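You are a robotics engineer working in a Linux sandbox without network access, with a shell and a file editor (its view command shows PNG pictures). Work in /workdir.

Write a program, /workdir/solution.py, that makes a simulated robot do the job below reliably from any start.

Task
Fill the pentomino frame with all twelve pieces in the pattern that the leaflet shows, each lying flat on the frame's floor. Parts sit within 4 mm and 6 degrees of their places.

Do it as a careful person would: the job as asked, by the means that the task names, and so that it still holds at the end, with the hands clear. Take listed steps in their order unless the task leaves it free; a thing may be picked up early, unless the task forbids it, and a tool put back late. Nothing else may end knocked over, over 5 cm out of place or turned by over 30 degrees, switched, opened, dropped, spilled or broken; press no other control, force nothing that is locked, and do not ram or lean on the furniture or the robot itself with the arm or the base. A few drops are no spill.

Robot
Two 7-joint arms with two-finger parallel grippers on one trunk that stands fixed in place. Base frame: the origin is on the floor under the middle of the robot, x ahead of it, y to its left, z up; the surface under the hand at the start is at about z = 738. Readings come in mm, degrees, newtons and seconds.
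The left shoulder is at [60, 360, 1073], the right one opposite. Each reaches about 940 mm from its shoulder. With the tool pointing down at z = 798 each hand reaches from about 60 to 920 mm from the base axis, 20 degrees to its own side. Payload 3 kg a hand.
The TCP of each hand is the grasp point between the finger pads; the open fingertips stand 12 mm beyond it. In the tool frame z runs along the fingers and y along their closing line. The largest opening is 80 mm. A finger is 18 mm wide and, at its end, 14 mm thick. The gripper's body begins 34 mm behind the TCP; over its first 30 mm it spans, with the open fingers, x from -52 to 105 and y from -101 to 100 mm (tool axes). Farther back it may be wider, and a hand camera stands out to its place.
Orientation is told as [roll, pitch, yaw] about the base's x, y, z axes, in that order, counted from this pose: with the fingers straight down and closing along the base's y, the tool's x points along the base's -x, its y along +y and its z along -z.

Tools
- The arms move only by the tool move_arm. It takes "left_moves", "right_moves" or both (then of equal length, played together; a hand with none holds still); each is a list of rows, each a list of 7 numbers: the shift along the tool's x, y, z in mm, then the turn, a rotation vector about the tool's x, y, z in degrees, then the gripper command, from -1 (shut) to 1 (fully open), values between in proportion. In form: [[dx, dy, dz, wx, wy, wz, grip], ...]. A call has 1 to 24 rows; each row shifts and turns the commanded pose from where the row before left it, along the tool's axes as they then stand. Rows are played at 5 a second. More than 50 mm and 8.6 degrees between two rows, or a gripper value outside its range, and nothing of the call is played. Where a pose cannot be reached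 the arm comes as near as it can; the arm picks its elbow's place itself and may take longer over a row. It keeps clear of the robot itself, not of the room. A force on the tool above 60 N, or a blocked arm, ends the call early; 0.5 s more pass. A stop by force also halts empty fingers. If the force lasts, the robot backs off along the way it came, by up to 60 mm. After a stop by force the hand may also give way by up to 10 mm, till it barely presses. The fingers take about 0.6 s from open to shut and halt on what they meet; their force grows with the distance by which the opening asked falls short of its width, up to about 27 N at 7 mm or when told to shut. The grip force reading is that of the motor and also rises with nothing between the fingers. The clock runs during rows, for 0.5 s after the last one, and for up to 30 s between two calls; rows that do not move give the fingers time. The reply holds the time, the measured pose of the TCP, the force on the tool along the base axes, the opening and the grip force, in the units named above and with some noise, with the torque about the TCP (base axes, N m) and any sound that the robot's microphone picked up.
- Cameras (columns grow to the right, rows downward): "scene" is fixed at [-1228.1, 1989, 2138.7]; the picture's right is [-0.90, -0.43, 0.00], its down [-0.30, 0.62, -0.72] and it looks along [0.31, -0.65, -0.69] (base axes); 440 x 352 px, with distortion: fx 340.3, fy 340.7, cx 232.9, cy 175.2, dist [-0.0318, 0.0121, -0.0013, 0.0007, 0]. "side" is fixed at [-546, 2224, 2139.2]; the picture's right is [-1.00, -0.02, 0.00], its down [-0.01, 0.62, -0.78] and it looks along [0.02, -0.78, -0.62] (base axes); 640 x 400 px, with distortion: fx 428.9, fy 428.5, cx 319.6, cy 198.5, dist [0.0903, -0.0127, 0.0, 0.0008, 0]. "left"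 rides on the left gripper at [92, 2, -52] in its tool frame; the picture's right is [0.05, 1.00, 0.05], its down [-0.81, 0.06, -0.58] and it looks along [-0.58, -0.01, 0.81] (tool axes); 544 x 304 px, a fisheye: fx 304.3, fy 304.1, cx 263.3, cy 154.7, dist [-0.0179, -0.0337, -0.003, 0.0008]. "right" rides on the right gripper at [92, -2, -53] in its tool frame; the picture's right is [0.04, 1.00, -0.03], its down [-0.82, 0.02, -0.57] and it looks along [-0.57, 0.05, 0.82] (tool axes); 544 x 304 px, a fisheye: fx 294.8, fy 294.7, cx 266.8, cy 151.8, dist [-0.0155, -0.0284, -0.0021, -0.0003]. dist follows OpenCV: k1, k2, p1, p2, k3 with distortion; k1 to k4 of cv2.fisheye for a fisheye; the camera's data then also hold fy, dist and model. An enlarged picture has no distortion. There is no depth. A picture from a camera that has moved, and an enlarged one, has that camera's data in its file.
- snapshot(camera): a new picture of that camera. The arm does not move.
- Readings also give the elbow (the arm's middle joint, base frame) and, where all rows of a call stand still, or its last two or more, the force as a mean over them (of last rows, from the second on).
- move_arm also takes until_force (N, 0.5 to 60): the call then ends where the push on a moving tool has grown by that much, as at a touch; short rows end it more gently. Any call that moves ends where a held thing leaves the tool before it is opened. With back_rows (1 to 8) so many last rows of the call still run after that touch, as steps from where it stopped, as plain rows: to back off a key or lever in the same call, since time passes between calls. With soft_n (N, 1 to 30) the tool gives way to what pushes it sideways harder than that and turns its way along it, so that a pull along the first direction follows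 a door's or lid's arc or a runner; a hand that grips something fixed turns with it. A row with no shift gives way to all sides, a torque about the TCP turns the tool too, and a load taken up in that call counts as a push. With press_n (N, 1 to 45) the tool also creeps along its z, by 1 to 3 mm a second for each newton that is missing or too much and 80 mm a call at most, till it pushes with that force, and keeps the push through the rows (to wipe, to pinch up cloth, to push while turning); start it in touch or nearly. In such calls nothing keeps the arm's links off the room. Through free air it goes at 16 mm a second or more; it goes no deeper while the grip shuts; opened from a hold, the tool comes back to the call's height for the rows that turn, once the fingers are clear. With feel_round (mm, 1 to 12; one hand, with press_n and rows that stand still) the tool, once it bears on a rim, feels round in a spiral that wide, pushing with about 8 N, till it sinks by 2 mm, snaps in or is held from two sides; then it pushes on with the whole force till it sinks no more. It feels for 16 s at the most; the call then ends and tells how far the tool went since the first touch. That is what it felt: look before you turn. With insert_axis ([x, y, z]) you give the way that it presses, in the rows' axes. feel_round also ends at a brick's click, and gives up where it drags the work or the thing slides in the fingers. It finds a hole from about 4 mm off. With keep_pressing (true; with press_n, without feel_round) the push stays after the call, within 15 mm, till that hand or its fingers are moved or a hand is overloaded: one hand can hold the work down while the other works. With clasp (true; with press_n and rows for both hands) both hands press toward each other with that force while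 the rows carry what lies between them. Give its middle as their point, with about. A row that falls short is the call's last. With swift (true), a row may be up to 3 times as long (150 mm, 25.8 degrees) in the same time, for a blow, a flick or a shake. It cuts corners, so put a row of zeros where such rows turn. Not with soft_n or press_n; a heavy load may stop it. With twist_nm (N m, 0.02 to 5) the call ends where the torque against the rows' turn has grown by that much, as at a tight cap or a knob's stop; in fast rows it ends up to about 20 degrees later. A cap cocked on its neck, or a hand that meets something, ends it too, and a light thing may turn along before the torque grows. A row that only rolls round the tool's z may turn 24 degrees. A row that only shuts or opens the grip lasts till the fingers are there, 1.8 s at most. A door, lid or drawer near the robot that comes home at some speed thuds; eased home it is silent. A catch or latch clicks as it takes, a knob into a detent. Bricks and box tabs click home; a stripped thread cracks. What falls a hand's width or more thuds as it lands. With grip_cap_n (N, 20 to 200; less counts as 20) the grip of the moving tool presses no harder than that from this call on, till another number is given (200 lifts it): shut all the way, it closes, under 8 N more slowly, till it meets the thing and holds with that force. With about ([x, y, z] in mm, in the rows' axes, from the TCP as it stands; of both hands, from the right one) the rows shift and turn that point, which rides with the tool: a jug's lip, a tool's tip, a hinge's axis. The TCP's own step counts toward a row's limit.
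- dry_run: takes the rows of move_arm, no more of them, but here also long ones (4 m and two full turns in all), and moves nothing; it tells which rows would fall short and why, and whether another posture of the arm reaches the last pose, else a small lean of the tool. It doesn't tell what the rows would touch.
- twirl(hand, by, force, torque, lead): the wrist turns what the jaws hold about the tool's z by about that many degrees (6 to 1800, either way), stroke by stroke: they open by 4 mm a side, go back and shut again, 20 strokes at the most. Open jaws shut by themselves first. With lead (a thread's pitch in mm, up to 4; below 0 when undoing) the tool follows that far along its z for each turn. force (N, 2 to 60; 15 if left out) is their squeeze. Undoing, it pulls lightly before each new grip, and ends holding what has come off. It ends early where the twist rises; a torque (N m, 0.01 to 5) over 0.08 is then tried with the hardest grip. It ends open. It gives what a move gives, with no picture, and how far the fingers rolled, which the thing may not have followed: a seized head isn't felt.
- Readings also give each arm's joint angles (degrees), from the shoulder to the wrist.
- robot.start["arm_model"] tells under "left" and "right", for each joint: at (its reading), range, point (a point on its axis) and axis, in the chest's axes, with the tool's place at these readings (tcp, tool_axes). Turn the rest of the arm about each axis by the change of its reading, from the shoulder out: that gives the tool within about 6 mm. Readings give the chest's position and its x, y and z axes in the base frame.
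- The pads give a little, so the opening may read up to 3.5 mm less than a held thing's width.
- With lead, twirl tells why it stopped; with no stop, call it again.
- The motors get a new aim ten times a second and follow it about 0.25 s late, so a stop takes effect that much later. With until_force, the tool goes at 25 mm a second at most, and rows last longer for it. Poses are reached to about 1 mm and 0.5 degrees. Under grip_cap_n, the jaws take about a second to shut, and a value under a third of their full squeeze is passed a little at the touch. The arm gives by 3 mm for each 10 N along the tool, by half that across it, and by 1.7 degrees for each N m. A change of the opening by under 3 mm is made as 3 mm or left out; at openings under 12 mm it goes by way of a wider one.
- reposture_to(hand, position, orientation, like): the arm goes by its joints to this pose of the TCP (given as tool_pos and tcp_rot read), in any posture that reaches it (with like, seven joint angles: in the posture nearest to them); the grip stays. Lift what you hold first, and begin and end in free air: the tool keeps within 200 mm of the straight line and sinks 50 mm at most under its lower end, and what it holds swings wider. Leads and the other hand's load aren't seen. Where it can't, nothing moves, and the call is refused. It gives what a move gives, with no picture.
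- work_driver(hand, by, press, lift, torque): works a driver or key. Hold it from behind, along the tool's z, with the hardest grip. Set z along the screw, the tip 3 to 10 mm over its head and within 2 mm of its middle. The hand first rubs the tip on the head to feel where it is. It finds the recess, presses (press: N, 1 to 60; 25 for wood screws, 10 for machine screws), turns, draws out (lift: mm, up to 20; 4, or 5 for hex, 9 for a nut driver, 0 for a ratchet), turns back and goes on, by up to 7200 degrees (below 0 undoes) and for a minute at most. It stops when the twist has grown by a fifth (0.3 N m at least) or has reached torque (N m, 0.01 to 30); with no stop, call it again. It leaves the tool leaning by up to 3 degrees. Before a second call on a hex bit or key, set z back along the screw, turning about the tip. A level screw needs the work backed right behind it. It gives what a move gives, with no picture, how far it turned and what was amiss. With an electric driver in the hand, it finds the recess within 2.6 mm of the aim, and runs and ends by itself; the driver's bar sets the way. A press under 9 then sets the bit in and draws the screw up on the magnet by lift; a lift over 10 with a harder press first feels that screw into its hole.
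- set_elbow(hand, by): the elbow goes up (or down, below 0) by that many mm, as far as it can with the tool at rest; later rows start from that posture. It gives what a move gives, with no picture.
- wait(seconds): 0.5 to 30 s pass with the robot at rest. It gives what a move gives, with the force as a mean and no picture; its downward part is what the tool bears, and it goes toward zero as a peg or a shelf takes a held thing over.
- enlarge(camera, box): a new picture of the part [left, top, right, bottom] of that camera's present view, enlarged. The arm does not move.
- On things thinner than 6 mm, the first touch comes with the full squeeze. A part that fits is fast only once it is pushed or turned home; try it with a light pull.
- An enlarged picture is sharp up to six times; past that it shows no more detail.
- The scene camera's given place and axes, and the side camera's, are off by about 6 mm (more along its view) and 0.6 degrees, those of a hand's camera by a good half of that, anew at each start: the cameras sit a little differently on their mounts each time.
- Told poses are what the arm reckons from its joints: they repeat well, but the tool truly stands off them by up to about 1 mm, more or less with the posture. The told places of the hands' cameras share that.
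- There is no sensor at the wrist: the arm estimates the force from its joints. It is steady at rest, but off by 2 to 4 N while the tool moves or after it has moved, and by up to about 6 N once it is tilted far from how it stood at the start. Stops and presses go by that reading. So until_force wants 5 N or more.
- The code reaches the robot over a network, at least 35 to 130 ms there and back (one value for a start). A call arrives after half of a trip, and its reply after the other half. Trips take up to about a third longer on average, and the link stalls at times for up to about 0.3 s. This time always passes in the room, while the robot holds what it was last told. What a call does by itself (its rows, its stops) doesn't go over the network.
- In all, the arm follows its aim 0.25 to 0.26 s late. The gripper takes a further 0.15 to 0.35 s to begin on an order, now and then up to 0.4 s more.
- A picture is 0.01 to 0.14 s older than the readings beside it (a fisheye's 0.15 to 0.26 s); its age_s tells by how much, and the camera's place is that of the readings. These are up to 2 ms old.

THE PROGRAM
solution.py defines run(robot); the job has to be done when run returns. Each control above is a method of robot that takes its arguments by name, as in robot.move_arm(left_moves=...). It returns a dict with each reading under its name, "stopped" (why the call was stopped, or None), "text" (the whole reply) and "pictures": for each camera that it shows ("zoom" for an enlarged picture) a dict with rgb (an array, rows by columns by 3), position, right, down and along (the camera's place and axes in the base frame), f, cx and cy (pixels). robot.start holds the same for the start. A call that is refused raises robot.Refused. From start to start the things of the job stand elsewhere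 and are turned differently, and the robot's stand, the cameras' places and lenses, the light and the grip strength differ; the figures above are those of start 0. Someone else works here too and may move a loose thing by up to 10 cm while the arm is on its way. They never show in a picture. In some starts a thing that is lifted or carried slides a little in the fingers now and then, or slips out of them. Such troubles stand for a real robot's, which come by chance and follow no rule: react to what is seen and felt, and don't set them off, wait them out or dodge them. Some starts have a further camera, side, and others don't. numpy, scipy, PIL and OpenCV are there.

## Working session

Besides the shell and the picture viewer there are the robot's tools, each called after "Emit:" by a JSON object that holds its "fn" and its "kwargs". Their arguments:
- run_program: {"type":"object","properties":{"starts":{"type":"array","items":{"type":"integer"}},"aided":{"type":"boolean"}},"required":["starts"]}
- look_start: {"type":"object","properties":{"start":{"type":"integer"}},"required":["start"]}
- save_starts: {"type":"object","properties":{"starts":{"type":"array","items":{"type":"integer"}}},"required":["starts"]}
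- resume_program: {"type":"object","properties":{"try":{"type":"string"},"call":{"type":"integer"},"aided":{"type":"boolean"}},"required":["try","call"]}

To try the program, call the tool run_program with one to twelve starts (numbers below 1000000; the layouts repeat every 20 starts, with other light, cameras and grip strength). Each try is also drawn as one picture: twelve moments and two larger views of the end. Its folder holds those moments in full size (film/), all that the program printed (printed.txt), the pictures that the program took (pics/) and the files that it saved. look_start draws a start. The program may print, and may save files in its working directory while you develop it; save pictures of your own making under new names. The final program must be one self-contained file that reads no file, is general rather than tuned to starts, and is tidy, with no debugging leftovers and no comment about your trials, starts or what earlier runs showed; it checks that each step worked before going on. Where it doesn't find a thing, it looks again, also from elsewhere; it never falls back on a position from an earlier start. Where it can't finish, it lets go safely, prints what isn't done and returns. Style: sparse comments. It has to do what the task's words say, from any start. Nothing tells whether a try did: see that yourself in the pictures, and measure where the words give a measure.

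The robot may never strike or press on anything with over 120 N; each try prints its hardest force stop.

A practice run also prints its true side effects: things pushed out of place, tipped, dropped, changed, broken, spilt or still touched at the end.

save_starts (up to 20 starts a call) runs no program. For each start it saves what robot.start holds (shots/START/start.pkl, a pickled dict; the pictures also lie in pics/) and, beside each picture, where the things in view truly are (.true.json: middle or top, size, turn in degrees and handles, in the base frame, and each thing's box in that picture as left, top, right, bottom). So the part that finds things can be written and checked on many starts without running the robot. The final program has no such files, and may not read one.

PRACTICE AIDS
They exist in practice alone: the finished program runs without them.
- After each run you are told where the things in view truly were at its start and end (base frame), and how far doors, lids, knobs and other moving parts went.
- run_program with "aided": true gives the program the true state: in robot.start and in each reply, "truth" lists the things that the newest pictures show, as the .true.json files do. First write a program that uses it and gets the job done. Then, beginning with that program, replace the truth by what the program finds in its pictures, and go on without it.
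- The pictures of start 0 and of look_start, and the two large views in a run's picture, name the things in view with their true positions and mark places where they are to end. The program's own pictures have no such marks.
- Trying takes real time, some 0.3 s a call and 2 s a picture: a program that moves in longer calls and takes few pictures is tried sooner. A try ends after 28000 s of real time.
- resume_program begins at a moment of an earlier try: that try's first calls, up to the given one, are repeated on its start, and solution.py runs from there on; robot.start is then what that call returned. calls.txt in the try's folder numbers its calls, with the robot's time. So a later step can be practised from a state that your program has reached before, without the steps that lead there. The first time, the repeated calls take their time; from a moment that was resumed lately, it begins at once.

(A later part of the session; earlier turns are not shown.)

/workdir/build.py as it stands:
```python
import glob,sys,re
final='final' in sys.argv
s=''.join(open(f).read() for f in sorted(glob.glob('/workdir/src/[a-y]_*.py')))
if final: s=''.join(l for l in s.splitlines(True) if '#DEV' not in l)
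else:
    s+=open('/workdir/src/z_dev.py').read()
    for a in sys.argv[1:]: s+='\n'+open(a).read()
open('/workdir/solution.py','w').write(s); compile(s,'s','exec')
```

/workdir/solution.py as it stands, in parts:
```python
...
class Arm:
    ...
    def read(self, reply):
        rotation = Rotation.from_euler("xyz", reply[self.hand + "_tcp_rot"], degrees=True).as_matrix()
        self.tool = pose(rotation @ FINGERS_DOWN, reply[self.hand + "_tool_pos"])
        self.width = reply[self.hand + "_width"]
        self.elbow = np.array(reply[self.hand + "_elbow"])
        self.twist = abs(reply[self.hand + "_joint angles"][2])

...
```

```bash
cd /workdir && sed -n 1116,1560p solution.py
```

```text
TABLE_HEIGHT = 738.0
ROUGH_CELL = 19.3
CLUTTER_HEIGHT = 140.0
LEVEL = (5, 5, 0.02, 0.01, 0.01, 10)

# How the cameras look at the empty frame: yaw, pitches, distance.
FRAME_VIEWS = ((0, (20, 10, 0), 300), (75, (0, -10), 215), (-120, (0, -10), 215), (-10, (0, -10), 190),
               (-65, (0, -10), 240), (35, (-10, 0), 260))

# Where the cameras look for pieces: spots from the frame's middle, yaw, distance, heights in cells.
SWEEPS = (([(x, 10) for x in (-310, -100, 100, 310)], 0, 430, [1.0]),
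          ([(0, 0)], 0, 270, [1.7, 2.6]),
          ([(0, 0)], -70, 270, [1.7, 2.6]),
          ([(x, y) for x in (-380, -130, 130, 380) for y in (-130, 140)], 30, 330, [1.0]))


class Scene:
    """What is known of the table, and the arm movements for looking at it."""

    def __init__(self, robot):
        self.arms = [Arm(robot, "left"), Arm(robot, "right")]
        self.size = ROUGH_CELL
        self.frame = self.frame_body = self.leaflet = None
        self.pieces = []
        self.held = None
        self.stale = True

    def at(self, x, y, z=0.0):
        return apply(self.frame, [x, y, z])

    def ahead(self):
        return yaw_of(self.frame) + 90

    def nearer_first(self, point):
        return sorted(self.arms, key=lambda arm: np.linalg.norm(point - arm.shoulder))

    def sheet(self):
        back = (BOARD_MIDDLE[1] + BOARD_HALF[1]) * self.size + LEAFLET_SET_BACK
        return self.frame @ pose(turn([LEAFLET_SLOPE, 0, 0]), [0, back, -BOARD_HEIGHT * self.size])

    def occluders(self, but=None):
        return [(self.frame, self.frame_body.boxes)] + [
            (p.place, p.body.boxes) for p in self.pieces if p is not but and p.place is not None]

    def solids(self, but=None):
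        table = -BOARD_HEIGHT * self.size
        low, high = (BOARD_MIDDLE - BOARD_HALF) * self.size, (BOARD_MIDDLE + BOARD_HALF) * self.size
        stops = (PLAN_IN_CELLS / 2 + 0.45) * self.size
        fixed = [[[-2000, -2000, table - 200], [2000, 2000, table]], [[*low, table], [*high, 0]],
                 [[*-stops, 0], [*stops, 0.45 * self.size]]]
        left, right = self.leaflet or (-320, 320)
        return [(self.frame, np.array(fixed)), (self.sheet(), np.array([[[left, 0, -150], [right, 305, 7.0]]])),
                *self.occluders(but)]

    def overhang(self, tool, width):
        """How far the hand reaches low over the table beside the board, where other things stand."""
        if self.frame is None:
            return 0.0
        points = apply(inverse(self.frame) @ tool, hand_points(width))
        beyond = np.abs(points[:, 0]) - BOARD_HALF[0] * self.size - 30
        return max(0.0, np.minimum(beyond, CLUTTER_HEIGHT - points[:, 2]).max())

    def park(self, arm):
        if not alike(arm.tool, arm.folded, 15, 5):
            if self.frame is not None and (arm.tool[2, 3] < self.frame[2, 3] + 140 or lean_of(arm.tool) > 20):
                clear = arm.aim[:3, 3] + 0.25 * (arm.folded[:3, 3] - arm.aim[:3, 3])
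                arm.move(*self.route(arm, pose(tool_rotation(lean_and_yaw(arm.aim)[1]), clear)))
            arm.fold()

    def route(self, arm, goal):
        """Goals that lead up, over everything and down; the hand turns only well inside the board."""
        if self.frame is None:
            return [goal]
        points = hand_points(FULL_OPENING)
        if self.held and self.held.arm is arm:
            corners = apply(self.held.in_hand, self.held.piece.body.corners)
            points = np.vstack([points, corners + [0, 0, self.held.slack]])
        tops = [apply(p.place, p.body.corners)[:, 2].max() for p in self.pieces if p.place is not None]
        top = max([self.frame[2, 3] + (FLOOR + 1) * self.size, *tops]) + 12
        height = top - min(min(*(points @ t[2, :3]), arm.underside(t) - t[2, 3])
                           for t in [arm.aim, *arm.way(arm.aim, goal, 1e3)])
        legs = []
        for tool in (arm.aim, goal):
            raised = shifted(tool, UP * max(0.0, height - tool[2, 3]))
            inside = np.clip(apply(inverse(self.frame), raised[:3, 3]), [-320, -1e3, -1e3], [320, 150, 1e3])
            legs.append([raised, pose(tool[:3, :3], self.at(*inside))])
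        direct = arm.way(legs[0][0], legs[1][0], 20)
        allowed = max(self.overhang(leg[0], arm.width) for leg in legs) + 1
        solids = self.solids()
        if all(clearance(apply(t, points), solids) > 4 and self.overhang(t, arm.width) < allowed
               and arm.spare(t)[0] > 4 for t in direct):
            goals = [legs[0][0], legs[1][0], goal]
        else:
            goals = [*legs[0], *legs[1][::-1], goal]
        return [b for a, b in zip([arm.aim, *goals], goals) if not np.allclose(a, b, atol=1e-3)]

    def travel(self, arm, goal, **options):
        for other in self.arms:
            if other is not arm or (arm.twist > 60 and not self.held):
                self.park(other)
        arm.raise_elbow()
        over = goal
        while self.overhang(over, max(arm.width, arm.opening)):
            over = shifted(over, 20 * UP)
        stopped = arm.move(*self.route(arm, over), **options)
        if not stopped and over is not goal:
            stopped = arm.move(goal, step=5, rest=2, until_force=10)
        if stopped:
            if arm.opening > 0 or arm.width > 15:
                arm.out_of_reach.append(goal)
            raise Setback(stopped)

    def face(self, arm, point, distance, yaws, pitches, above_middle=6):
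        """Points a camera at a place, in the first of the postures that is free and in reach."""
        solids = self.solids() if self.frame is not None else []
        for pitch, yaw in itertools.product(pitches, yaws):
            tool = arm.facing(point, distance, yaw, pitch, above_middle)
            if (arm.reaches(tool, 12) and not self.overhang(tool, FULL_OPENING)
                    and clearance(apply(tool, hand_points(FULL_OPENING)), solids) > 10):
                arm.opening = FULL_OPENING
                self.travel(arm, tool, rest=2)
                return True
        return False

    def view(self, arm, points=None):
        view = arm.view(points)
        tone = board_tone(view, self.frame, self.size)
        view.board = arm.board = arm.board if tone is None else tone
        return view

    def search_frame(self):
        for x, y in ((620, -40), (620, 40), (620, -220), (620, 220), (500, -60), (740, 60)):
            point = np.array([x, y, TABLE_HEIGHT])
            arm = self.nearer_first(point)[0]
            if self.face(arm, point, 420, [0], (10, 0, -10), 10):
                guess = pose(yawed(-90), point + UP * BOARD_HEIGHT * self.size)
                fit = find_frame(arm.view(), self.size, guess, (220, 320), range(-30, 31, 2))
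                if fit.support > 0.8 and fit.count > 150:
                    self.frame, self.frame_body = levelled(fit.place, fit.place[2, 3]), frame_body(self.size)
                    return
        raise Setback("the frame was not found")

    def measure_frame(self):
        """Looks at the frame from several sides and touches its floor, with each hand."""
        size, sightings, touches = self.size, [], []
        for arm in self.nearer_first(self.frame[:3, 3])[::-1]:
            for yaw, pitches, distance in FRAME_VIEWS:
                yaws = self.ahead() + arm.side * yaw * np.array([1, 0.75, 0.5])
                enough = sum(hand == arm.hand for hand, _, _ in sightings) >= 4
                if not enough and self.face(arm, self.at(0, 0, size), distance, yaws, pitches, 8):
                    view = self.view(arm)
                    fit = find_frame(view, size, self.frame, (150, 170), (-2, 0, 2))
                    if fit.support > 0.88:
                        sightings.append((arm.hand, view.told, inverse(view.camera) @ fit.place))
                        self.adopt(*calibrate(sightings, touches, size))
            if sum(hand == arm.hand for hand, _, _ in sightings) < 3:
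                raise Setback("the frame could not be measured")
            floor = pose(tool_rotation(self.ahead()), self.at(0, 0, FLOOR * self.size + FINGERTIP))
            arm.opening = 20.0
            self.travel(arm, shifted(floor, 19 * UP), rest=1)
            arm.move(shifted(floor, -16 * UP), step=1.5, until_force=7)
            if abs(arm.tool[2, 3] - floor[2, 3]) > 14:
                raise Setback("the frame's floor was not felt")
            touches.append(arm.tool[2, 3] - FINGERTIP)
            self.adopt(*calibrate(sightings, touches, size))
            arm.go(shifted(floor, 50 * UP))
        if np.ptp(touches) > 2.5:
            raise Setback("the hands felt the frame's floor at different heights")

    def adopt(self, corrections, frame, size):
        self.frame, self.size, self.frame_body = frame, size, frame_body(size)
        for arm in self.arms:
            arm.correction = corrections.get(arm.hand, arm.correction)
            arm.keep_above = frame[2, 3] + (FLOOR + 1) * size + 12

    def read_leaflet(self):
        sheet = self.sheet()
        middle = 0.0
        for attempt, (aside, distance) in enumerate(((0, 380), (0, 380), (0, 440), (110, 400), (-110, 400))):
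            point = apply(sheet, [middle + aside, 145, 0])
            arm = self.nearer_first(self.frame[:3, 3])[attempt == 2]
            yaws = (self.ahead(), (self.ahead() + arm.outward(point)) / 2)
            if not self.face(arm, point, distance, yaws, (-25, -18, -10, -32, -40), 6):
                continue
            whole = arm.view(apply(sheet, box_points([-290, 0, 0], [290, 280, 0], 300) + [middle + aside, 0, 0]))
            plan = find_plan(whole, sheet)
            if plan is None:
                continue
            middle = apply(inverse(sheet), plan[:3, 3])[0] - 2 * PANEL[0]
            pattern = read_pattern(arm.view(apply(plan, 1.2 * plan_body().corners)), plan)
            panels = apply(plan, box_points([-4.3 * PANEL[0], 0, 0], [0, 2.2 * PANEL[1], 0], 40))
            if pattern and (whole.shows(panels).all() or attempt > 1):
                self.leaflet = (middle - 225, middle + 225)
                self.pieces = [Piece(name, pattern[name], printed, self.size)
                               for name, printed in read_steps(whole, plan, pattern).items()]
                return
        raise Setback("the leaflet could not be read")

    def hovering(self, piece, place):
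        """How far a piece at this pose would be from touching anything; below 0 it would be sunk in."""
        return clearance(apply(place, piece.sketch.points), self.solids(piece))

    def resting(self, view, piece, fit):
        """Prefers a pose flat on the board, the table or the frame's floor, and marks impossible poses down."""
        place = piece.nearest_twin(fit.place, yawed(yaw_of(fit.place)))
        sight, others = place[:3, 3] - view.eye, self.occluders(piece)
        hover, tilt = self.hovering(piece, place), angle_between(place[:3, 2], UP)
        for level in (0, -BOARD_HEIGHT, FLOOR):
            height = self.frame[2, 3] + (level + 0.5) * self.size
            slide = (height - place[2, 3]) / sight[2]
            if abs(slide) < 0.045 and tilt < 45:
                guess = levelled(shifted(place, slide * sight), height)
                flat = fit_loose(view, piece, guess, CLOSE[1:], (5, 5, 0.15, 0.01, 0.01, 10), others)
                low = apply(flat.place, piece.centres) + (4 - 0.5 * self.size) * UP
                allowance = 0.2 if abs(hover) > 1.2 and tilt < 8 else 0.04
                if flat.support > fit.support - allowance and abs(clearance(low, self.solids(piece)) - 4) < 1.5:
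                    return Fit(flat.place, max(flat.support, fit.support), fit.count)
        if np.linalg.norm(sight) < 300:
            return Fit(place, fit.support * np.interp(hover, [-7, -3, 3, 7], [0.8, 1, 1, 0.9]), fit.count)
        # From afar the distance is unsure, so the piece is moved along the line of sight till it rests.
        along = (shifted(place, slide * sight) for slide in sorted(np.arange(-0.09, 0.06, 0.003), key=abs))
        return next((Fit(p, fit.support, fit.count) for p in along if -1.5 < self.hovering(piece, p) < 0.5),
                    Fit(place, 0.8 * fit.support, fit.count))

    def charts_from_above(self, spots, yaw, distance, levels):
        charts = []
        for x, y in spots:
            point = self.at(x, y, self.size)
            arm = self.nearer_first(point)[0]
            if self.face(arm, point, distance, [self.ahead() - arm.side * yaw], (10, 0, -10, -20), 10):
                view, half = self.view(arm), distance * np.array([0.64, 0.68])
                charts += [Chart(view, pose(None, self.at(x, y, level * self.size)), half, 2.5, self.seated_solids())
                           for level in levels]
        return charts

    def seated(self):
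        return [piece for piece in self.pieces if piece.seat is not None]

    def seated_solids(self):
        return [(p.place, p.body.boxes) for p in self.seated()]

    def credit(self, piece, fit, view, rivals):
        """How far a sighting counts: less if it is scant, stands oddly, covers a rival or proved wrong."""
        behind = 2 * apply(fit.place, piece.centres) - view.eye
        covers = sum(rays_blocked(apply(inverse(p.place), behind), apply(inverse(p.place), view.eye), p.body.boxes)
                     .sum() for p in rivals) > 2
        refuted = any(np.linalg.norm((fit.place - place)[:2, 3]) < 30 for place in piece.not_at)
        return (min(1.0, 0.6 + fit.count / 100) * (0.95 if piece.flips_needed(fit.place[2, :3]) else 1)
                * (0.78 if covers or refuted else 1))

    def survey(self):
        """Finds every piece that is not yet seated, looking again from elsewhere for doubtful ones."""
        loose, best = [piece for piece in self.pieces if piece.seat is None], {}
        for piece in loose:
            piece.last_place, piece.place = piece.last_place if piece.place is None else piece.place, None
        hiding = [(self.frame, self.frame_body.boxes[1:]), *self.seated_solids()]

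        def worth(piece, fit, view):
            rivals = [p for p in best if p is not piece and best[p][0].support > max(SURE, fit.support - 0.04)]
            return fit.support * self.credit(piece, fit, view, rivals)

        def score(piece):
            return max(LIKELY, worth(piece, *best[piece])) if piece in best else LIKELY

        for sweep in SWEEPS:
            charts = self.charts_from_above(*sweep) if any(score(piece) <= SURE for piece in loose) else []
            for sightings, piece in itertools.product((proper_sightings, odd_sightings), loose):
                if not charts or score(piece) > SURE:
                    continue
                for fit, view in sightings(charts, piece, hiding):
                    if worth(piece, fit, view) > score(piece):
                        fit = self.resting(view, piece, fit)
                        if worth(piece, fit, view) > score(piece):
                            best[piece], piece.place = (fit, view), fit.place
                    if score(piece) > SURE + 0.08:
                        break
        self.stale = False

    def look_closely(self, arm, piece, yaw):
        """Measures a loose piece from near by. False if it is not where it was thought to be."""
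        point = piece.place[:3, 3]
        yaws = (yaw, arm.outward(point))
        if not any(self.face(arm, point, distance, yaws, (0, -12, -24), 3) for distance in (160, 210, 270)):
            return False
        view = self.view(arm, point + box_points([-62, -62, 0], [62, 62, 0], 200))
        others = self.occluders(piece)

        def fitted(guess):
            return self.resting(view, piece, fit_loose(view, piece, guess, CLOSE, others=others))

        fit = fitted(piece.place)
        if alike(self.seat_of(piece), piece.home, 40, 45):
            at_home = (fit_loose(view, piece, self.frame @ piece.home, r, LEVEL, others) for r in (FINE, CLOSE[1:]))
            fit = max(fit, *at_home, key=by_support)
        for faces, top in itertools.product((piece.faces()[:1], piece.faces()[1:]), (0.5, 1.1, -0.1)):
            if fit.support < SURE:
                guesses = (pose_near(view, piece, point + UP * top * self.size, face, others).place for face in faces)
                fit = max([fit, *map(fitted, guesses)], key=by_support)
        if fit.support > LIKELY:
            piece.place = fit.place
        return fit.support > LIKELY

    def assembly(self):
        """The frame and the seated pieces as one body."""
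        parts = [(np.eye(4), self.frame_body)] + [(p.seat, p.body) for p in self.seated()]
        boxes = [apply(t, b.boxes.mean(1))[:, None] + b.boxes - b.boxes.mean(1)[:, None] for t, b in parts]
        return Body(np.vstack(boxes), np.vstack([apply(t, b.points) for t, b in parts]),
                    np.vstack([b.first @ t[:3, :3].T for t, b in parts]),
                    np.vstack([b.second @ t[:3, :3].T for t, b in parts]),
                    np.vstack([np.full((len(b.points), 1), b.bevel) for _, b in parts]),
                    np.concatenate([b.trust for _, b in parts]))

    def frame_views(self, arm):
        """Pictures of both halves of the frame, with the camera's pose corrected by its walls."""
        x, y = PLAN_IN_CELLS / 2 * self.size
        halves = [apply(self.frame, box_points([a, -y, self.size], [a + x, y, 1.6 * self.size], 300)) for a in (-x, 0)]
        for yaw, distance in ((0, 205), (30, 240), (-30, 240)):
            if not self.face(arm, self.at(0, 0, 1.4 * self.size), distance, [self.ahead() + yaw], (15, 8, 0, -10)):
                continue
            views = [self.view(arm, half) for half in halves]
            fit = fit_edges(views, self.frame_body, self.frame, (3, 2, 1, 0.7), (2, 2, 1, 0.1, 0.1, 1),
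                            self.seated_solids())
            if fit.support > 0.5:
                for view in views:
                    view.camera = self.frame @ inverse(fit.place) @ view.camera
                return views
        raise Setback("the frame is not where it was")

    def seat_of(self, piece):
        """The pose of a piece in the frame's axes."""
        return piece.nearest_twin(inverse(self.frame) @ piece.place, np.eye(3))

    def seat(self, piece):
        piece.seat = levelled(self.seat_of(piece), piece.home[2, 3])
        piece.place = self.frame @ piece.seat

    def fit_on_floor(self, views, piece):
        """Fits a piece that was seated, searching the farther round its last pose the worse it fits."""
        neighbours = [(inverse(piece.home) @ p.home, p.body.boxes) for p in self.seated() if p is not piece]
        loose = [(p.place, p.body.boxes) for p in self.pieces if p.seat is None and p.place is not None]
        inner = np.array([COLUMNS, ROWS]) / 2 * self.size + 1

        def fitted(guess, reaches):
            corners = apply(inverse(self.frame) @ guess, piece.body.corners)[:, :2]
            into_wall = np.maximum(corners.max(0) - inner, 0) + np.minimum(corners.min(0) + inner, 0)
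            guess = shifted(guess, -self.frame[:3, :2] @ into_wall)
            others = [(self.frame, self.frame_body.boxes), *loose, *((guess @ t, boxes) for t, boxes in neighbours)]
            return fit_piece(views, piece, guess, reaches, LEVEL, others)

        fit = max(fitted(piece.place, FINE), fitted(piece.place, CLOSE[1:]), key=by_support)
        if fit.support < SURE:
            far = max((fitted(guess, CLOSE[1:]) for view in views for guess in slid_poses(view, piece)), key=by_support)
            fit = far if far.support > max(LIKELY, fit.support + 0.05) else fit
        if fit.support < 0.85:
            shifts = box_points([-2, -2, 0], [2, 2, 0], 1.4)
            fit = max(fit, *(fitted(shifted(fit.place, shift), FINE) for shift in shifts), key=by_support)
        return fit

    def lying_over(self, piece, place):
        """The loose pieces that lie in or over the space which a piece takes up at some place."""
        space = apply(place, np.vstack([piece.body.corners + k * self.size * UP for k in (0, 1)]))
        return [other for other in self.pieces if other is not piece and other.seat is None
                and other.place is not None and not alike(self.seat_of(other), other.home, 3.3, 4)
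                and clearance(space, [(other.place, other.body.boxes)]) < 8]

    def inspect(self, arm):
        """Measures the uncovered pieces on the frame's floor; those not found there count as loose again."""
        pieces = [piece for piece in self.seated() if not self.lying_over(piece, piece.place)]
        views = self.frame_views(arm) if pieces else []
        for piece, fit in [(piece, self.fit_on_floor(views, piece)) for piece in pieces]:
            if fit.support > LIKELY:
                piece.place, piece.seat = fit.place, inverse(self.frame) @ fit.place
            else:
                piece.seat, self.stale = None, True

SWINGS = (0, -10, 10, -20, 20, -32, 32, -44, 44, -56, 56)


class Planner(Scene):
    """Chooses arms, grasps and places."""

    def __init__(self, robot):
        super().__init__(robot)
        self.failed_picks = []

    def tried(self, tool):
        return sum(alike(tool, earlier, 8, 12) for earlier in self.failed_picks)

    def opening_for(self, tool, grasp, solids):
        """The widest opening that fits between the neighbours, and the room that it leaves."""
        for extra in (16, 11, 7):
            opening = min(grasp.width + extra, FULL_OPENING)
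            room = clearance(apply(tool, np.vstack([swept_hand(opening), finger_points(grasp.width)])), solids)
            if room > 2:
                break
        return opening, room

    def pick_cost(self, arm, tool, grasp, solids):
        if lean_of(tool) > 60 or not arm.reaches(tool):
            return np.inf
        opening, room = self.opening_for(tool, grasp, solids)
        if room < 2:
            return np.inf
        return (grasp.off_centre + 3 * max(0, 7 - room) + 2 * (grasp.width + 16 - opening)
                + 2 * self.overhang(tool, opening) + max(0, 25 - arm.spare(tool)[0]) + 0.3 * lean_of(tool)
                + 30 * self.tried(tool))

    def direct_plan(self, piece, place):
        """The best arm and grasp for taking a piece from place into the frame in one go."""
        solids, best = self.solids(piece), (100, None)
        for grasp, arm in itertools.product(grasps_of(piece, place, PINCH_DEPTH), self.arms):
            ends = [self.frame @ piece.home @ twin @ grasp.on_piece for twin in piece.symmetries]
            spares = [arm.spare(end)[0] for end in ends if lean_of(end) < 1 and arm.reaches(end, 20)]
            if spares:
                cost = self.pick_cost(arm, place @ grasp.on_piece, grasp, solids) + 0.5 * max(0, 50 - max(spares))
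                best = min(best, (cost, (arm, grasp)), key=lambda plan: plan[0])
        return best[1]

    def on_board(self, points):
        return (np.abs(apply(inverse(self.frame), points)[:, :2] / self.size - BOARD_MIDDLE) < BOARD_HALF).all()

    def free_spots(self, piece):
        """Places on the board with room for a piece, those handy for both arms first."""
        low, high = (BOARD_MIDDLE - BOARD_HALF + 2) * self.size, (BOARD_MIDDLE + BOARD_HALF - 3) * self.size
        spots = apply(self.frame, box_points([*low, self.size / 2], [*high, self.size / 2], 20))
        room = np.min([box_distance(apply(inverse(place), spots), boxes) for place, boxes in self.occluders(piece)], 0)
        far = np.max([np.linalg.norm((spots - arm.shoulder)[:, :2], axis=1) for arm in self.arms], axis=0)
        return [spots[k] for k in np.argsort(np.maximum(far, 720) - 3 * np.minimum(room, 70)) if room[k] > 36]

    def stopovers(self, arm, piece, in_hand, width, pitch):
        """Poses on the board at which an arm can lay down a piece that it holds so."""
        solids, neighbours, hand = self.solids(piece), self.occluders(piece), swept_hand(width + 12)
        turns = [tool_rotation(self.ahead() + yaw, pitch) @ in_hand[:3, :3]
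                 for yaw in sorted(range(-150, 181, 30), key=abs)]
        for spot, rotation in itertools.product(self.free_spots(piece), turns):
            place = pose(rotation, [*spot[:2], self.frame[2, 3] - (piece.body.corners @ rotation[2]).min()])
            tool, corners = place @ inverse(in_hand), apply(place, piece.body.corners)
            if (self.on_board(corners) and clearance(corners, neighbours, 20) > 16 and arm.reaches(tool, 12)
                    and not self.overhang(tool, width) and clearance(apply(tool, hand), solids) > 2):
                yield place

    def stopover_plan(self, piece, place):
        """The best (cost, arm, grasp) for laying a piece elsewhere, tipped toward its proper side."""
```

```bash
cd /workdir && sed -n 1561,2000p solution.py
```

```text
        solids, flips, plans = self.solids(piece), piece.flips_needed(place[2, :3]), []
        for depth in (FIRM_DEPTH, PINCH_DEPTH):
            for grasp, arm in itertools.product(grasps_of(piece, place, depth, SWINGS), self.arms):
                tool = place @ grasp.on_piece
                cost = self.pick_cost(arm, tool, grasp, solids) + 4 * (FIRM_DEPTH - depth)
                if np.isfinite(cost):
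                    cost += 5 * flips * self.overhang(tool, grasp.width)
                    plans += [(cost + more, arm, grasp, pitch)
                              for more, pitch in layings(piece, inverse(grasp.on_piece), grasp.width)[:12:5]]
        for cost, arm, grasp, pitch in sorted(plans, key=lambda plan: plan[0])[:40]:
            if next(self.stopovers(arm, piece, inverse(grasp.on_piece), grasp.width, pitch), None) is not None:
                return cost, arm, grasp
        return np.inf, self.nearer_first(place[:3, 3])[0], None

    def tippable(self, piece, first, places):
        """Of places with the same wrong side up as the first, the handiest for tipping the piece over."""
        solids, limit = self.solids(piece), FLIP_COST * piece.flips_needed(first[2, :3])
        grasps = [grasp for grasp in grasps_of(piece, first, FIRM_DEPTH, SWINGS)
                  if any(cost < limit for cost, _ in layings(piece, inverse(grasp.on_piece), grasp.width))]

        def free(arm, tool, grasp):
            return np.isfinite(self.pick_cost(arm, tool, grasp, solids)) and not self.overhang(tool, grasp.width)

        def handy(place):
            askew = [pose(yawed(yaw) @ place[:3, :3], place[:3, 3]) for yaw in (-4, 4)]
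            return any(all(free(arm, t @ grasp.on_piece, grasp) for t in askew)
                       for grasp, arm in itertools.product(grasps, self.arms))

        return sorted(itertools.islice(filter(handy, places), 6), key=lambda t: self.stopover_plan(piece, t)[0])

    def resting_places(self, hold):
        """Places for laying down a held piece; first those from which it is soonest home."""
        piece = hold.piece
        for _, pitch in layings(piece, hold.in_hand, hold.width)[::5]:
            further = self.stopovers(hold.arm, piece, hold.in_hand, hold.width, pitch)
            places = list(itertools.islice(further, 150))
            if places and piece.flips_needed(places[0][2, :3]):
                yield from self.tippable(piece, places[0], itertools.chain(places, further))
            else:
                yield from (place for place in places if self.direct_plan(piece, place))
            yield from places

    def push_plan(self, piece):
        """An arm, its pose with the shut fingers behind a piece, and a push toward more room or nearer by."""
        solids, neighbours = self.solids(piece), self.occluders(piece)
        middle, corners = piece.place[:3, 3], apply(piece.place, piece.body.corners) + 3 * UP
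        needed = min(2.5, clearance(corners, neighbours) - 0.5)

        def cost(shift):
            far = min(np.linalg.norm((middle + shift - arm.shoulder)[:2]) for arm in self.arms)
            behind = apply(inverse(self.frame), middle + shift)[1]
            return (max(far, 750) + max(behind, 140) + 0.1 * np.linalg.norm(shift)
                    + 100 * (not self.on_board(corners + shift)) - 2 * clearance(corners + shift, neighbours, 25))

        def free(arm, tool):
            return arm.reaches(tool, 6) and clearance(apply(tool, SHUT_HAND), solids) > 2.5

        shifts = []
        for way in range(0, 360, 15):
            steps = (length * yawed(way)[:, 0] for length in range(10, 71, 10))
            steps = list(itertools.takewhile(lambda s: clearance(corners + s, neighbours) > needed, steps))
            shifts += sorted(steps, key=cost)[:1]
        choices = itertools.product(shifts, (0, -10, 10, -20, 20, -32, 32))
        for shift, aside in sorted(choices, key=lambda choice: cost(choice[0]) + 2 * abs(choice[1])):
            way = unit(shift)
            line = middle + aside * np.cross(UP, way) + np.arange(-70, 40, 2.0)[:, None] * way
            if clearance(line, [(piece.place, piece.body.boxes)]) > -3:
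                continue
            for pitch, yaw in itertools.product((0, -15, -28, 36, 46), (0, -10, 10, -20, 20, -45, 45, -90, 90)):
                tool = fingertips_at(np.zeros(3), tool_rotation(self.ahead() + yaw + 180 * (pitch > 0), pitch))
                fingers = apply(inverse(piece.place), apply(tool, finger_points(0)) + line[:, None])
                tool = shifted(tool, line[np.argmax(box_distance(fingers, piece.body.boxes).min(1) < 6.5)])
                for arm in self.nearer_first(middle):
                    if not self.tried(tool) and all(free(arm, shifted(tool, k / 7 * shift)) for k in range(8)):
                        return arm, tool, shift + 4 * way
        return None

    def shove_plan(self, astray):
        """A push, as above, that takes a piece on the frame's floor homeward, if need be by way of others."""
        solids, options = self.solids(), []
        wanted = unit((astray.home - astray.seat)[:3, 3])
        for piece in self.seated():
            for centre, side in itertools.product(piece.centres, SIDES):
                on_piece = centre + np.r_[side, 0] * self.size / 2
                face, inward = apply(piece.seat, on_piece), -piece.seat[:3, :2] @ side
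                depth = (apply(piece.home, on_piece) - face) @ inward
                aside = abs(np.cross(astray.seat[:3, 3] - face, inward)[2])
                if depth > 0.8 and (piece is astray or inward @ wanted > 0.3):
                    options.append((depth * (1.5 + inward @ wanted) - 0.04 * aside, face, inward, min(depth, 10)))
        for _, face, inward, depth in sorted(options, key=lambda option: -option[0]):
            tips, way = self.at(*(face - 13 * inward)[:2], WALL_TOP * self.size + 2.5), self.frame[:3, :3] @ inward
            for half_turn, arm in itertools.product((0, 180), self.nearer_first(tips)):
                tool = fingertips_at(tips, tool_rotation(np.degrees(np.arctan2(way[1], way[0])) + half_turn))
                if arm.reaches(tool, 20) and not self.tried(tool) and clearance(apply(tool, SHUT_HAND), solids) > 2:
                    return arm, tool, (4.3 + depth) * way
        return None

    def crowding(self, piece, needed):
        """The seated pieces that reach into a piece's gap, if they leave less room than needed; worst first."""
        solids = [(p.seat, p.body.boxes) for p in self.seated()]
        if side_gaps(piece, roomiest(piece, solids), solids).min() > needed:
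            return []
        gaps = {other: side_gaps(piece, piece.home, [solid]).min() for other, solid in zip(self.seated(), solids)}
        return sorted((other for other in gaps if gaps[other] <= needed), key=gaps.get)

    def leeway(self, piece):
        """Which way from its home a piece keeps clear of the wall, and which way it is best left.

        It is left so as to widen the gap for each later piece that goes between it and another.
        """
        inside = set(itertools.product(range(COLUMNS), range(ROWS)))
        off_wall = -sum((np.array(side) for side in SIDES if piece.beside(side) - inside), np.zeros(2))
        filled = {cell for other in self.seated() for cell in other.cells}
        aside = np.zeros(2)
        for later in self.pieces:
            if later.seat is None and later is not piece:
                for dx, dy in SIDES:
                    if later.beside((dx, dy)) & set(piece.cells) and later.beside((-dx, -dy)) & filled:
                        aside += (dx, dy)
                filled |= set(later.cells)
        return np.r_[off_wall, 0], np.r_[np.sign(aside), 0]


TOUCH = 6.0
NUDGES = ((0, 0, 0), (0.5, 0.5, 0), (-0.5, -0.5, 0), (0.9, -0.9, 0), (-0.9, 0.9, 0))
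TRIES = 12
SETBACKS = 48


class Job(Planner):
    """Moves the pieces."""

    def pick(self, arm, piece, grasp):
        tool = piece.place @ grasp.on_piece
        arm.opening, _ = self.opening_for(tool, grasp, self.solids(piece))
        self.travel(arm, tool @ pose(None, [0, 0, -APPROACH]), rest=2)
        if abs(arm.width - arm.opening) > 2:
            arm.set_fingers(arm.opening)
        view = self.view(arm, apply(piece.place, 1.3 * piece.body.corners))
        fit = fit_edges([view], piece.body, piece.place, CLOSE[1:], (2, 2, 2, 0.5, 0.5, 2), self.occluders(piece))
        if fit.support < 0.5:
            piece.not_at.append(piece.place)
            raise Setback("it is not under the fingers")
        if not alike(fit.place, piece.place, 4, 6):
            raise Setback("it does not lie as it was measured")
        self.failed_picks.append(tool)
        arm.go(tool, step=5, until_force=10)
        arm.set_fingers(0)
        if not -4 < arm.width - grasp.width < 1.5:
            raise Setback("the fingers did not close on it")
        in_hand = inverse(grasp.on_piece)
        in_hand[[0, 2], 3] = (inverse(arm.tool) @ piece.place)[[0, 2], 3]
        self.held, piece.place, piece.not_at = Hold(arm, piece, in_hand), None, []
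        arm.go(shifted(arm.aim, 25 * UP), step=13, rest=1)
        self.measure_held()
        self.failed_picks.pop()

    def measure_held(self):
        """Measures how the piece sits in the fingers, in which it may have slid or swung."""
        hold = self.held
        if abs(hold.arm.width - hold.width) > 4:
            hold.slack = 35.0
            raise Setback("it slipped in the fingers")
        body = hold.piece.body
        view = self.view(hold.arm, apply(hold.place(), 1.35 * body.corners))

        def fitted(slide, swing):
            freedom = np.r_[5, 5, 5, np.clip(np.abs(hold.in_hand[1, :3]).round() * swing, 0.3, None)]
            return fit_edges([view], body, view.tool @ slide @ hold.in_hand, (3, 2, 1.2, 0.7, 0.5), freedom,
                             self.occluders())

        fit, swung = fitted(np.eye(4), 0), fitted(np.eye(4), 10)
        if swung.support > fit.support + 0.02 or not alike(fit.place, swung.place, 2, 1):
            fit = swung
        if fit.support < SURE:
            slides = [pose(None, [x, 0, z + 8]) @ pose(turn([0, swing, 0])) @ pose(None, [0, 0, -8])
                      for x in (0, -6, 6) for z in (0, 4, -5) for swing in (0, -10, 10, -22, 22, -40, 40)]
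            best = max((fitted(slide, 10) for slide in slides), key=by_support)
            fit = best if best.support > fit.support + 0.1 else fit
        if fit.support < 0.5:
            hold.slack = 35.0
            raise Setback("it is not seen in the fingers")
        hold.in_hand, hold.slack = inverse(view.tool) @ fit.place, 0.0

    def let_go(self, arm, extra):
        arm.set_fingers(arm.width + extra)
        if self.held:
            self.held.piece.place, self.held = self.held.place(), None
        arm.move(arm.aim @ pose(None, [0, 0, -APPROACH]), step=12)

    def lay_down(self):
        hold, taken = self.held, []
        for place in self.resting_places(hold):
            if any(alike(place, other, 70, 181) for other in taken):
                continue
            self.travel(hold.arm, hold.tool_for(place, 25 + hold.slack), step=35)
            hold.arm.move(hold.tool_for(place, -0.5), step=4, until_force=8)
            if hold.slack or hold.place()[2, 3] < place[2, 3] + 8:
                return self.let_go(hold.arm, 10)
            self.stale = True
            taken.append(place)
            self.measure_held()
        raise Setback("there is no room to lay it down")

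    def lower(self, place, height):
        """Lowers the held piece gently to a height over a place. False if it meets something."""
        hold = self.held
        hold.arm.move(hold.tool_for(place, height), step=3, until_force=TOUCH)
        return hold.place()[2, 3] < place[2, 3] + height + 1.0

    def line_up(self, entry, neighbours):
        """Brings the held piece just above its gap. Returns the aim at which it lines up best."""
        hold, aim = self.held, entry
        room = side_gaps(hold.piece, entry, neighbours).min()
        for attempt in range(8):
            # The arm ignores very small steps, so each correction is a fresh approach from above.
            hold.arm.go(hold.tool_for(aim, self.size + 6.5), hold.tool_for(aim, self.size + 1.5), step=3)
            now = levelled(hold.place(), entry[2, 3])
            if side_gaps(hold.piece, now, neighbours).min() > 0.9 or alike(now, entry, 0.25, 0.25):
                break
            if abs(side_gaps(hold.piece, now, neighbours).min() - room) < 0.15 + 0.03 * attempt:
                break
            off = inverse(now) @ entry
            aim = aim @ pose(yawed(0.7 * yaw_of(off)), 0.6 * off[:3, 3])
        return aim

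    def frame_under_hand(self):
        """The frame's pose as the camera sees it beside the held piece, so that both share its errors."""
        view = self.view(self.held.arm)
        view.carried = [(self.held.place(), self.held.piece.body.boxes + [[-1.5], [1.5]])]
        fit = fit_edges([view], self.assembly(), self.frame, (2.5, 1.5, 1, 0.7, 0.5), (0.7, 0.7, 0.3, 0.03, 0.03, 0.2))
        if fit.support < 0.5:
            raise Setback("the frame does not look as it did")
        return fit.place

    def turn_for_frame(self):
        """Of the ways round in which the held piece fits its home, takes the easiest for the arm."""
        hold = self.held

        def ease(twin):
            tool = self.frame @ hold.piece.home @ twin @ inverse(hold.in_hand)
            return lean_of(tool) < 45, min(hold.arm.spare(tool)[:2])

        hold.in_hand = hold.in_hand @ inverse(max(hold.piece.symmetries, key=ease))

    def insert(self):
        """Puts the held piece in its place.

        The pieces stand higher than the wall. So it first goes down beside its neighbours,
        then slides over the wall against them, and only then goes down past the wall.
        """
        hold = self.held
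        arm, piece = hold.arm, hold.piece
        self.turn_for_frame()
        seated = [(p.seat, p.body.boxes) for p in self.seated()]
        entry = roomiest(piece, seated)
        off_wall, aside = self.leeway(piece)
        wall = (WALL_TOP - FLOOR) * self.size
        for attempt, nudge in enumerate(NUDGES):
            self.travel(arm, hold.tool_for(self.frame @ entry, self.size + 9), step=35, rest=2)
            self.measure_held()
            if lean_of(hold.tool_for(self.frame)) > 6 or not 2.5 < hold.depth() < wall - 1.5:
                return self.lay_down()
            frame = self.frame_under_hand()
            aim = self.line_up(frame @ shifted(entry, nudge), [(frame @ seat, boxes) for seat, boxes in seated])
            margin = min(0.4 + 0.4 * attempt, 1)
            past_wall = frame @ shifted(piece.home, np.where(off_wall, margin * off_wall, 1.2 * aside))
            seat = frame @ shifted(piece.home, aside * np.where(aside * off_wall < 0, 0.7, 1.2))
            fingers = apply(hold.tool_for(seat), np.vstack([finger_points(hold.width + e) for e in (0, 8)]))
            lowest = 0.4 if clearance(fingers, self.seated_solids()) > 1 else hold.depth() + 0.6
            if not self.lower(aim, wall + 3):
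                continue
            arm.move(hold.tool_for(past_wall, wall + 1.5), step=3, until_force=12)
            if self.lower(past_wall, max(lowest + 1, 5)):
                break
        else:
            piece.stuck = True
            raise Setback("it did not go in")
        arm.move(hold.tool_for(seat, lowest), step=3, rest=1, until_force=10)
        self.measure_held()
        if not alike(hold.place(), shifted(seat, lowest * UP), 3, 5):
            raise Setback("it caught on an edge")
        self.let_go(arm, 6)
        piece.place = self.frame @ levelled(inverse(frame) @ piece.place, piece.home[2, 3])
        self.press_home(arm, piece, lean_and_yaw(arm.tool)[1])

    def touch(self, arm, tool):
        """Sets the shut fingertips down at a pose. Returns how far above it they met something."""
        if not alike(arm.aim, shifted(tool, 25 * UP), 30, 10):
            self.travel(arm, shifted(tool, 25 * UP))
        arm.set_fingers(0)
        arm.move(shifted(tool, 14 * UP), step=5, until_force=10)
        arm.move(shifted(tool, -4 * UP), step=3, until_force=TOUCH)
        return arm.tool[2, 3] - tool[2, 3]

    def press_home(self, arm, piece, yaw):
        """Feels whether a piece lies on the frame's floor, rubs it down if not, and looks at it."""
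        tool = fingertips_at(piece.top_faces(self.frame @ piece.home)[0], tool_rotation(yaw))
        height = self.touch(arm, tool)
        if height > 1.8:
            pressed = shifted(arm.tool, -1.5 * UP)
            arm.move(pressed, *[shifted(pressed, 2 * self.frame[:3, :2] @ side) for side in SIDES], pressed, step=2)
            arm.move(shifted(pressed, 16 * UP), step=8)
            height = self.touch(arm, tool)
        arm.move(shifted(arm.tool, 20 * UP), step=12)
        if height > 1.8:
            raise Setback("it does not lie on the frame's floor")
        self.seat(piece)
        self.failed_picks.clear()
        self.inspect(arm)

    def push(self, arm, tool, shift, force=10):
        """Pushes sideways with the shut fingers. Returns how far they went."""
        arm.opening = 0.0
        self.travel(arm, shifted(tool, 25 * UP), rest=1)
        arm.set_fingers(0)
        self.failed_picks.append(tool)
        arm.go(tool, step=5, until_force=8)
        arm.move(shifted(tool, shift), step=5, until_force=force)
        gone = arm.tool[:3, 3] - tool[:3, 3]
        clear = shifted(arm.aim, -4 * unit(shift))
        arm.move(clear, shifted(clear, 25 * UP), step=12)
        return gone

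    def plan(self, piece, homeward):
        """The arm, the grasp or None, and whether that grasp takes the piece into the frame."""
        direct = homeward and self.direct_plan(piece, piece.place)
        return (*direct, True) if direct else (*self.stopover_plan(piece, piece.place)[1:], False)

    def advance(self, piece, homeward):
        """Takes a piece one step on: into the frame if wanted and possible, else to a better place."""
        arm, grasp, _ = self.plan(piece, homeward)
        yaw = lean_and_yaw(piece.place @ grasp.on_piece)[1] if grasp else self.ahead()
        if not self.look_closely(arm, piece, yaw + 50 * (piece.tries % 3 == 2)):
            piece.not_at.append(piece.place)
            raise Setback("it is not where it was seen")
        arm, grasp, direct = self.plan(piece, homeward)
        off = inverse(piece.home) @ self.seat_of(piece)
        in_gap = np.linalg.norm(off[:2, 3]) < 3.3 and alike(off, np.eye(4), 12, 15)
        on_floor = alike(off, levelled(off, 0), 1.5, 3)
        if in_gap and (on_floor or not grasp or piece.tries % 2):
            self.press_home(self.nearer_first(piece.place[:3, 3])[0], piece, self.ahead())
        elif direct:
            self.pick(arm, piece, grasp)
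            self.insert()
        elif grasp:
            self.pick(arm, piece, grasp)
            self.lay_down()
        elif on_floor and alike(off, np.eye(4), 30, 28):
            self.seat(piece)
        elif plan := self.push_plan(piece):
            piece.place = shifted(piece.place, self.push(*plan) * [0.8, 0.8, 0])
        else:
            raise Setback("it cannot be gripped where it lies")

    def free_hands(self):
        """After a setback, puts down whatever is still in the fingers."""
        for arm in self.arms:
            if arm.opening > 0:
                continue
            for _ in range(3):
                arm.move(rest=2)
                if self.held is None or arm.width < 8:
                    break
                try:
                    self.lay_down()
                except TROUBLE as setback:
                    print(f"Laying a piece down failed: {setback}")
            if arm.opening == 0 and arm.width >= 8:
                if self.held:
                    arm.move(shifted(arm.aim, -150 * UP), step=5, until_force=8)
                self.let_go(arm, 10)
            elif self.held and self.held.arm is arm:
                self.held.piece.last_place, self.held = self.held.place(), None

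    def make_room(self, piece):
        """Pushes home the seated pieces that have strayed or that crowd this piece's gap."""
        for _ in range(5):
            astray = [p for p in self.seated() if not p.is_home()]
            if piece.seat is None and not astray:
                astray = self.crowding(piece, 0.3 if piece.stuck else -0.1)
            plan = next(filter(None, map(self.shove_plan, astray)), None)
            if plan is None or self.stale:
                return
            self.push(*plan, force=15)
            self.inspect(plan[0])

    def work_on(self, piece):
        if self.stale or piece.place is None:
            self.survey()
            self.inspect(self.nearer_first(self.frame[:3, 3])[0])
        self.make_room(piece)
        if piece.is_home() or self.stale:
            return
        piece.seat = None
        if piece.place is None:
            piece.tries += 3
            raise Setback("it was not found")
        blocking = self.lying_over(piece, self.frame @ piece.home)
        self.advance(blocking[0] if blocking else piece, not blocking)

    def fill(self):
        setbacks = 0
        for limit in (TRIES, 2 * TRIES):
            while setbacks < SETBACKS and (waiting := [p for p in self.pieces if not p.is_home() and p.tries < limit]):
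                try:
                    self.work_on(waiting[0])
                except TROUBLE as setback:
                    print(f"Piece {waiting[0].name}: {setback}")
                    setbacks += 1
                    self.stale = True
                    self.free_hands()
                waiting[0].tries += 1
            for arm in self.arms:
                arm.out_of_reach.clear()

    def prepare(self):
        for _ in range(3):
            try:
                self.search_frame()
                self.measure_frame()
                self.read_leaflet()
                return
            except TROUBLE as setback:
                print(f"Getting ready failed: {setback}")


def run(robot):
    job = Job(robot)
    job.prepare()
    job.fill()
    for arm in job.arms:
        job.park(arm)
    missing = sorted(set(SHAPES) - {piece.name for piece in job.pieces if piece.is_home()})
    if missing:
        print(f"Not done: pieces {', '.join(missing)} are not in their places.")
    else:
        print("All twelve pieces are in place.")
```

```bash
cd /workdir && ls src && cat src/z_dev.py | head -80 && for f in src/[a-y]_*.py; do echo "== $f"; head -c 40 $f | od -c | head -2; tail -c 12 $f | od -c | head -1; done; ls runs | tail -12; cat runs/018_start8001/printed.txt; grep -n -i "force\|stop" runs/018_start8001/calls.txt | head
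```

```text
a_geom.py
b_model.py
c_vision.py
d_find.py
e_leaflet.py
f_pieces.py
g_arm.py
h_grasp.py
i_scene.py
j_plan.py
k_job.py
z_dev.py


import pickle, time, builtins, traceback
_COL = dict(L='brown', N='orange', U='blue', X='yellow', F='pink', T='teal', Z='green', P='beige', V='purple', W='red', I='black', Y='cream')
_S = dict(n=0, log=None, truth={}, t=0)
def _fmt(x):
    if isinstance(x, np.ndarray): return '[' + ' '.join('%.2f' % v for v in x.ravel()) + ']'
    if isinstance(x, (float, np.floating)): return '%.2f' % x
    return str(x)
def trace(*a, quiet=False):
    if not quiet: builtins.print(_S['n'], *map(_fmt, a), file=_S['log'], flush=True)
def print(*a):
    trace('!!', *a)
    if not str(a[0]).startswith(('Piece', 'Laying')): builtins.print(*a)
def offset(t): return np.r_[t[:3, 3], turn_of(t)]
def told(job, pc, X):
    if X is None: return None
    c = np.array(pc.cells, float); off = np.r_[(c.min(0) + c.max(0)) / 2 - c.mean(0), 0] * pc.size
    return '(%.0f %.0f %.0f) yaw %.0f tilt %.0f' % (*apply(X, off), yaw_of(X), angle_between(X[:3, 2], UP))
class _Rec:
    def __init__(s, robot):
        s.r = robot; s.start = robot.start; s.Refused = robot.Refused; s.calls = []
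    def __getattr__(s, name):
        def f(**k):
            _S['n'] += 1
            try: r = getattr(s.r, name)(**k)
            except s.Refused as e:
                _S['n'] -= 1; trace('!! REFUSED', name, e); raise
            s.calls.append((name, k, r))
            _S['t'] = r.get('t', _S['t'])
            odd = [l for l in r['text'].split('\n') if not l.startswith(('left_', 'right_', 'chest', 't:')) and 'joints allow' not in l and 'times; it has' not in l and 'so far' not in l and not (name == 'set_elbow' and l.endswith('row 1')) and 'as much as was asked' not in l]
            if odd: trace("   >", " | ".join(odd).replace("the force on the tool changed by as much as was asked; the commanded pose now lies on the row\x27s line, as far along as the tool got", "TOUCH")[:260])
            return r
        return f
_run = run
def run(robot):
    _S['log'] = open('log.txt', 'w'); rec = _Rec(robot); t = time.time(); c = time.process_time()
    try:
        globals().get('_test', _run)(rec)
    except Exception:
        trace('CRASH', traceback.format_exc()); raise
    finally:
        trace('end: real', time.time() - t, 'cpu', time.process_time() - c, 'sim', _S['t'])
        pickle.dump((robot.start, rec.calls), open('rec.pkl', 'wb'))
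== src/a_geom.py
0000000   "   "   "   F   i   l   l   s       t   h   e       p   e   n
0000020   t   o   m   i   n   o       f   r   a   m   e       i   n    
0000000   N   G   E   R   S   _   D   O   W   N  \n  \n
== src/b_model.py
0000000  \n   #       P   r   o   p   o   r   t   i   o   n   s       o
0000020   f       t   h   e       p   u   z   z   l   e   ,       i   n
0000000   .   0   ,       t   r   u   s   t   )  \n  \n
== src/c_vision.py
0000000  \n   F   R   E   E       =       (   2   0   ,       2   0   ,
0000020       2   0   ,       3   0   ,       3   0   ,       3   0   )
0000000   a   l   ,       t   o   t   a   l   )  \n  \n
== src/d_find.py
0000000  \n   c   l   a   s   s       C   h   a   r   t   :  \n        
0000020           "   "   "   A       p   i   c   t   u   r   e       r
0000000   p   a   c   k   (   b   e   s   t   )  \n  \n
== src/e_leaflet.py
0000000  \n   #       T   h   e       l   e   a   f   l   e   t       l
0000020   e   a   n   s       b   e   h   i   n   d       t   h   e    
0000000       i   n       o   r   d   e   r   }  \n  \n
== src/f_pieces.py
0000000  \n   #       A       p   i   e   c   e   '   s       t   o   n
0000020   e       a   g   a   i   n   s   t       t   h   e       g   r
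0000000   )   ,       a   x   i   s   =   0   )  \n  \n
== src/g_arm.py
0000000  \n   F   I   N   G   E   R   T   I   P       =       1   2   .
0000020   0  \n   F   U   L   L   _   O   P   E   N   I   N   G       =
0000000   o   r   r   e   c   t   i   o   n   )  \n  \n
== src/h_grasp.py
0000000  \n   #       O   n   l   y       t   h   e       t   o   p    
0000020   o   f       a       p   i   e   c   e       i   s       p   i
0000000   =   1   e   -   3   )   .   x   )  \n  \n  \n
== src/i_scene.py
0000000  \n   T   A   B   L   E   _   H   E   I   G   H   T       =    
0000020   7   3   8   .   0  \n   R   O   U   G   H   _   C   E   L   L
0000000       N   o   n   e   ,       T   r   u   e  \n
== src/j_plan.py
0000000  \n   S   W   I   N   G   S       =       (   0   ,       -   1
0000020   0   ,       1   0   ,       -   2   0   ,       2   0   ,    
0000000   a   s   i   d   e   )   ,       0   ]  \n  \n
== src/k_job.py
0000000  \n   T   O   U   C   H       =       6   .   0  \n   N   U   D
0000020   G   E   S       =       (   (   0   ,       0   ,       0   )
0000000   i   n       p   l   a   c   e   .   "   )  \n
017_start7015
017_start7018
018_start8000
018_start8001
018_start8002
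018_start8003
018_start8004
018_start8005
018_start8006
018_start8007
018_start8008
018_start8009
Piece F: stopped in row 14 (right hand): the held thing left the tool; the commanded pose is now the measured one
All twelve pieces are in place.
```

```bash
cd /workdir && python3 - <<'E'
for f in ('h_grasp','i_scene'):
    p=f'src/{f}.py'; s=open(p).read().rstrip('\n')+'\n\n'; open(p,'w').write(s)
E
python3 build.py final && diff solution.py /tmp/final_018.py; python3 build.py
```

```text
1116a1117
> 
1491d1491
< 
```

Emit:
{"fn": "run_program", "kwargs": {"starts": [8001]}}

```text
start 8001: the program ran to its end; ended at 670 s after 461 calls; force stops 0; side effects: none; picture: runs/019_start8001/film.png
truly, at the start (base frame, mm): blue pentomino middle [747.0, -341.0, 767.0], turned -27.0 degrees; yellow pentomino middle [639.0, 99.0, 767.0], turned -161.0 degrees; green pentomino middle [757.0, 107.0, 767.0], turned -43.0 degrees; red pentomino middle [568.0, -307.0, 767.0], turned -127.0 degrees; cream pentomino middle [653.0, -446.0, 767.0], turned 6.0 degrees; purple pentomino middle [825.0, -117.0, 767.0], turned -86.0 degrees; black pentomino middle [775.0, 0.0, 767.0], turned 2.0 degrees; pink pentomino middle [844.0, -416.0, 767.0], turned -105.0 degrees; orange pentomino middle [456.0, 147.0, 753.0], turned -112.0 degrees; teal pentomino middle [833.0, -300.0, 767.0], turned -173.0 degrees; brown pentomino middle [552.0, 92.0, 767.0], turned 91.0 degrees; beige pentomino middle [631.0, 229.0, 767.0], turned 75.0 degrees; pentomino frame middle [622.0, -125.0, 768.0], turned -82.0 degrees; pentomino board middle [693.0, -115.0, 755.0], turned -82.0 degrees
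truly, at the end (base frame, mm): blue pentomino middle [583.0, -52.0, 778.0], turned -83.0 degrees; yellow pentomino middle [588.0, -80.0, 778.0], turned -83.0 degrees; green pentomino middle [593.0, -118.0, 778.0], turned -83.0 degrees; red pentomino middle [597.0, -156.0, 778.0], turned -82.0 degrees; cream pentomino middle [592.0, -187.0, 778.0], turned -82.0 degrees; purple pentomino middle [619.0, -174.0, 778.0], turned -82.0 degrees; black pentomino middle [643.0, -209.0, 778.0], turned -82.0 degrees; pink pentomino middle [628.0, -94.0, 778.0], turned -83.0 degrees; orange pentomino middle [635.0, -65.0, 778.0], turned -83.0 degrees; teal pentomino middle [653.0, -130.0, 778.0], turned -82.0 degrees; brown pentomino middle [653.0, -63.0, 778.0], turned -83.0 degrees; beige pentomino middle [667.0, -167.0, 778.0], turned -82.0 degrees
All twelve pieces are in place.
```

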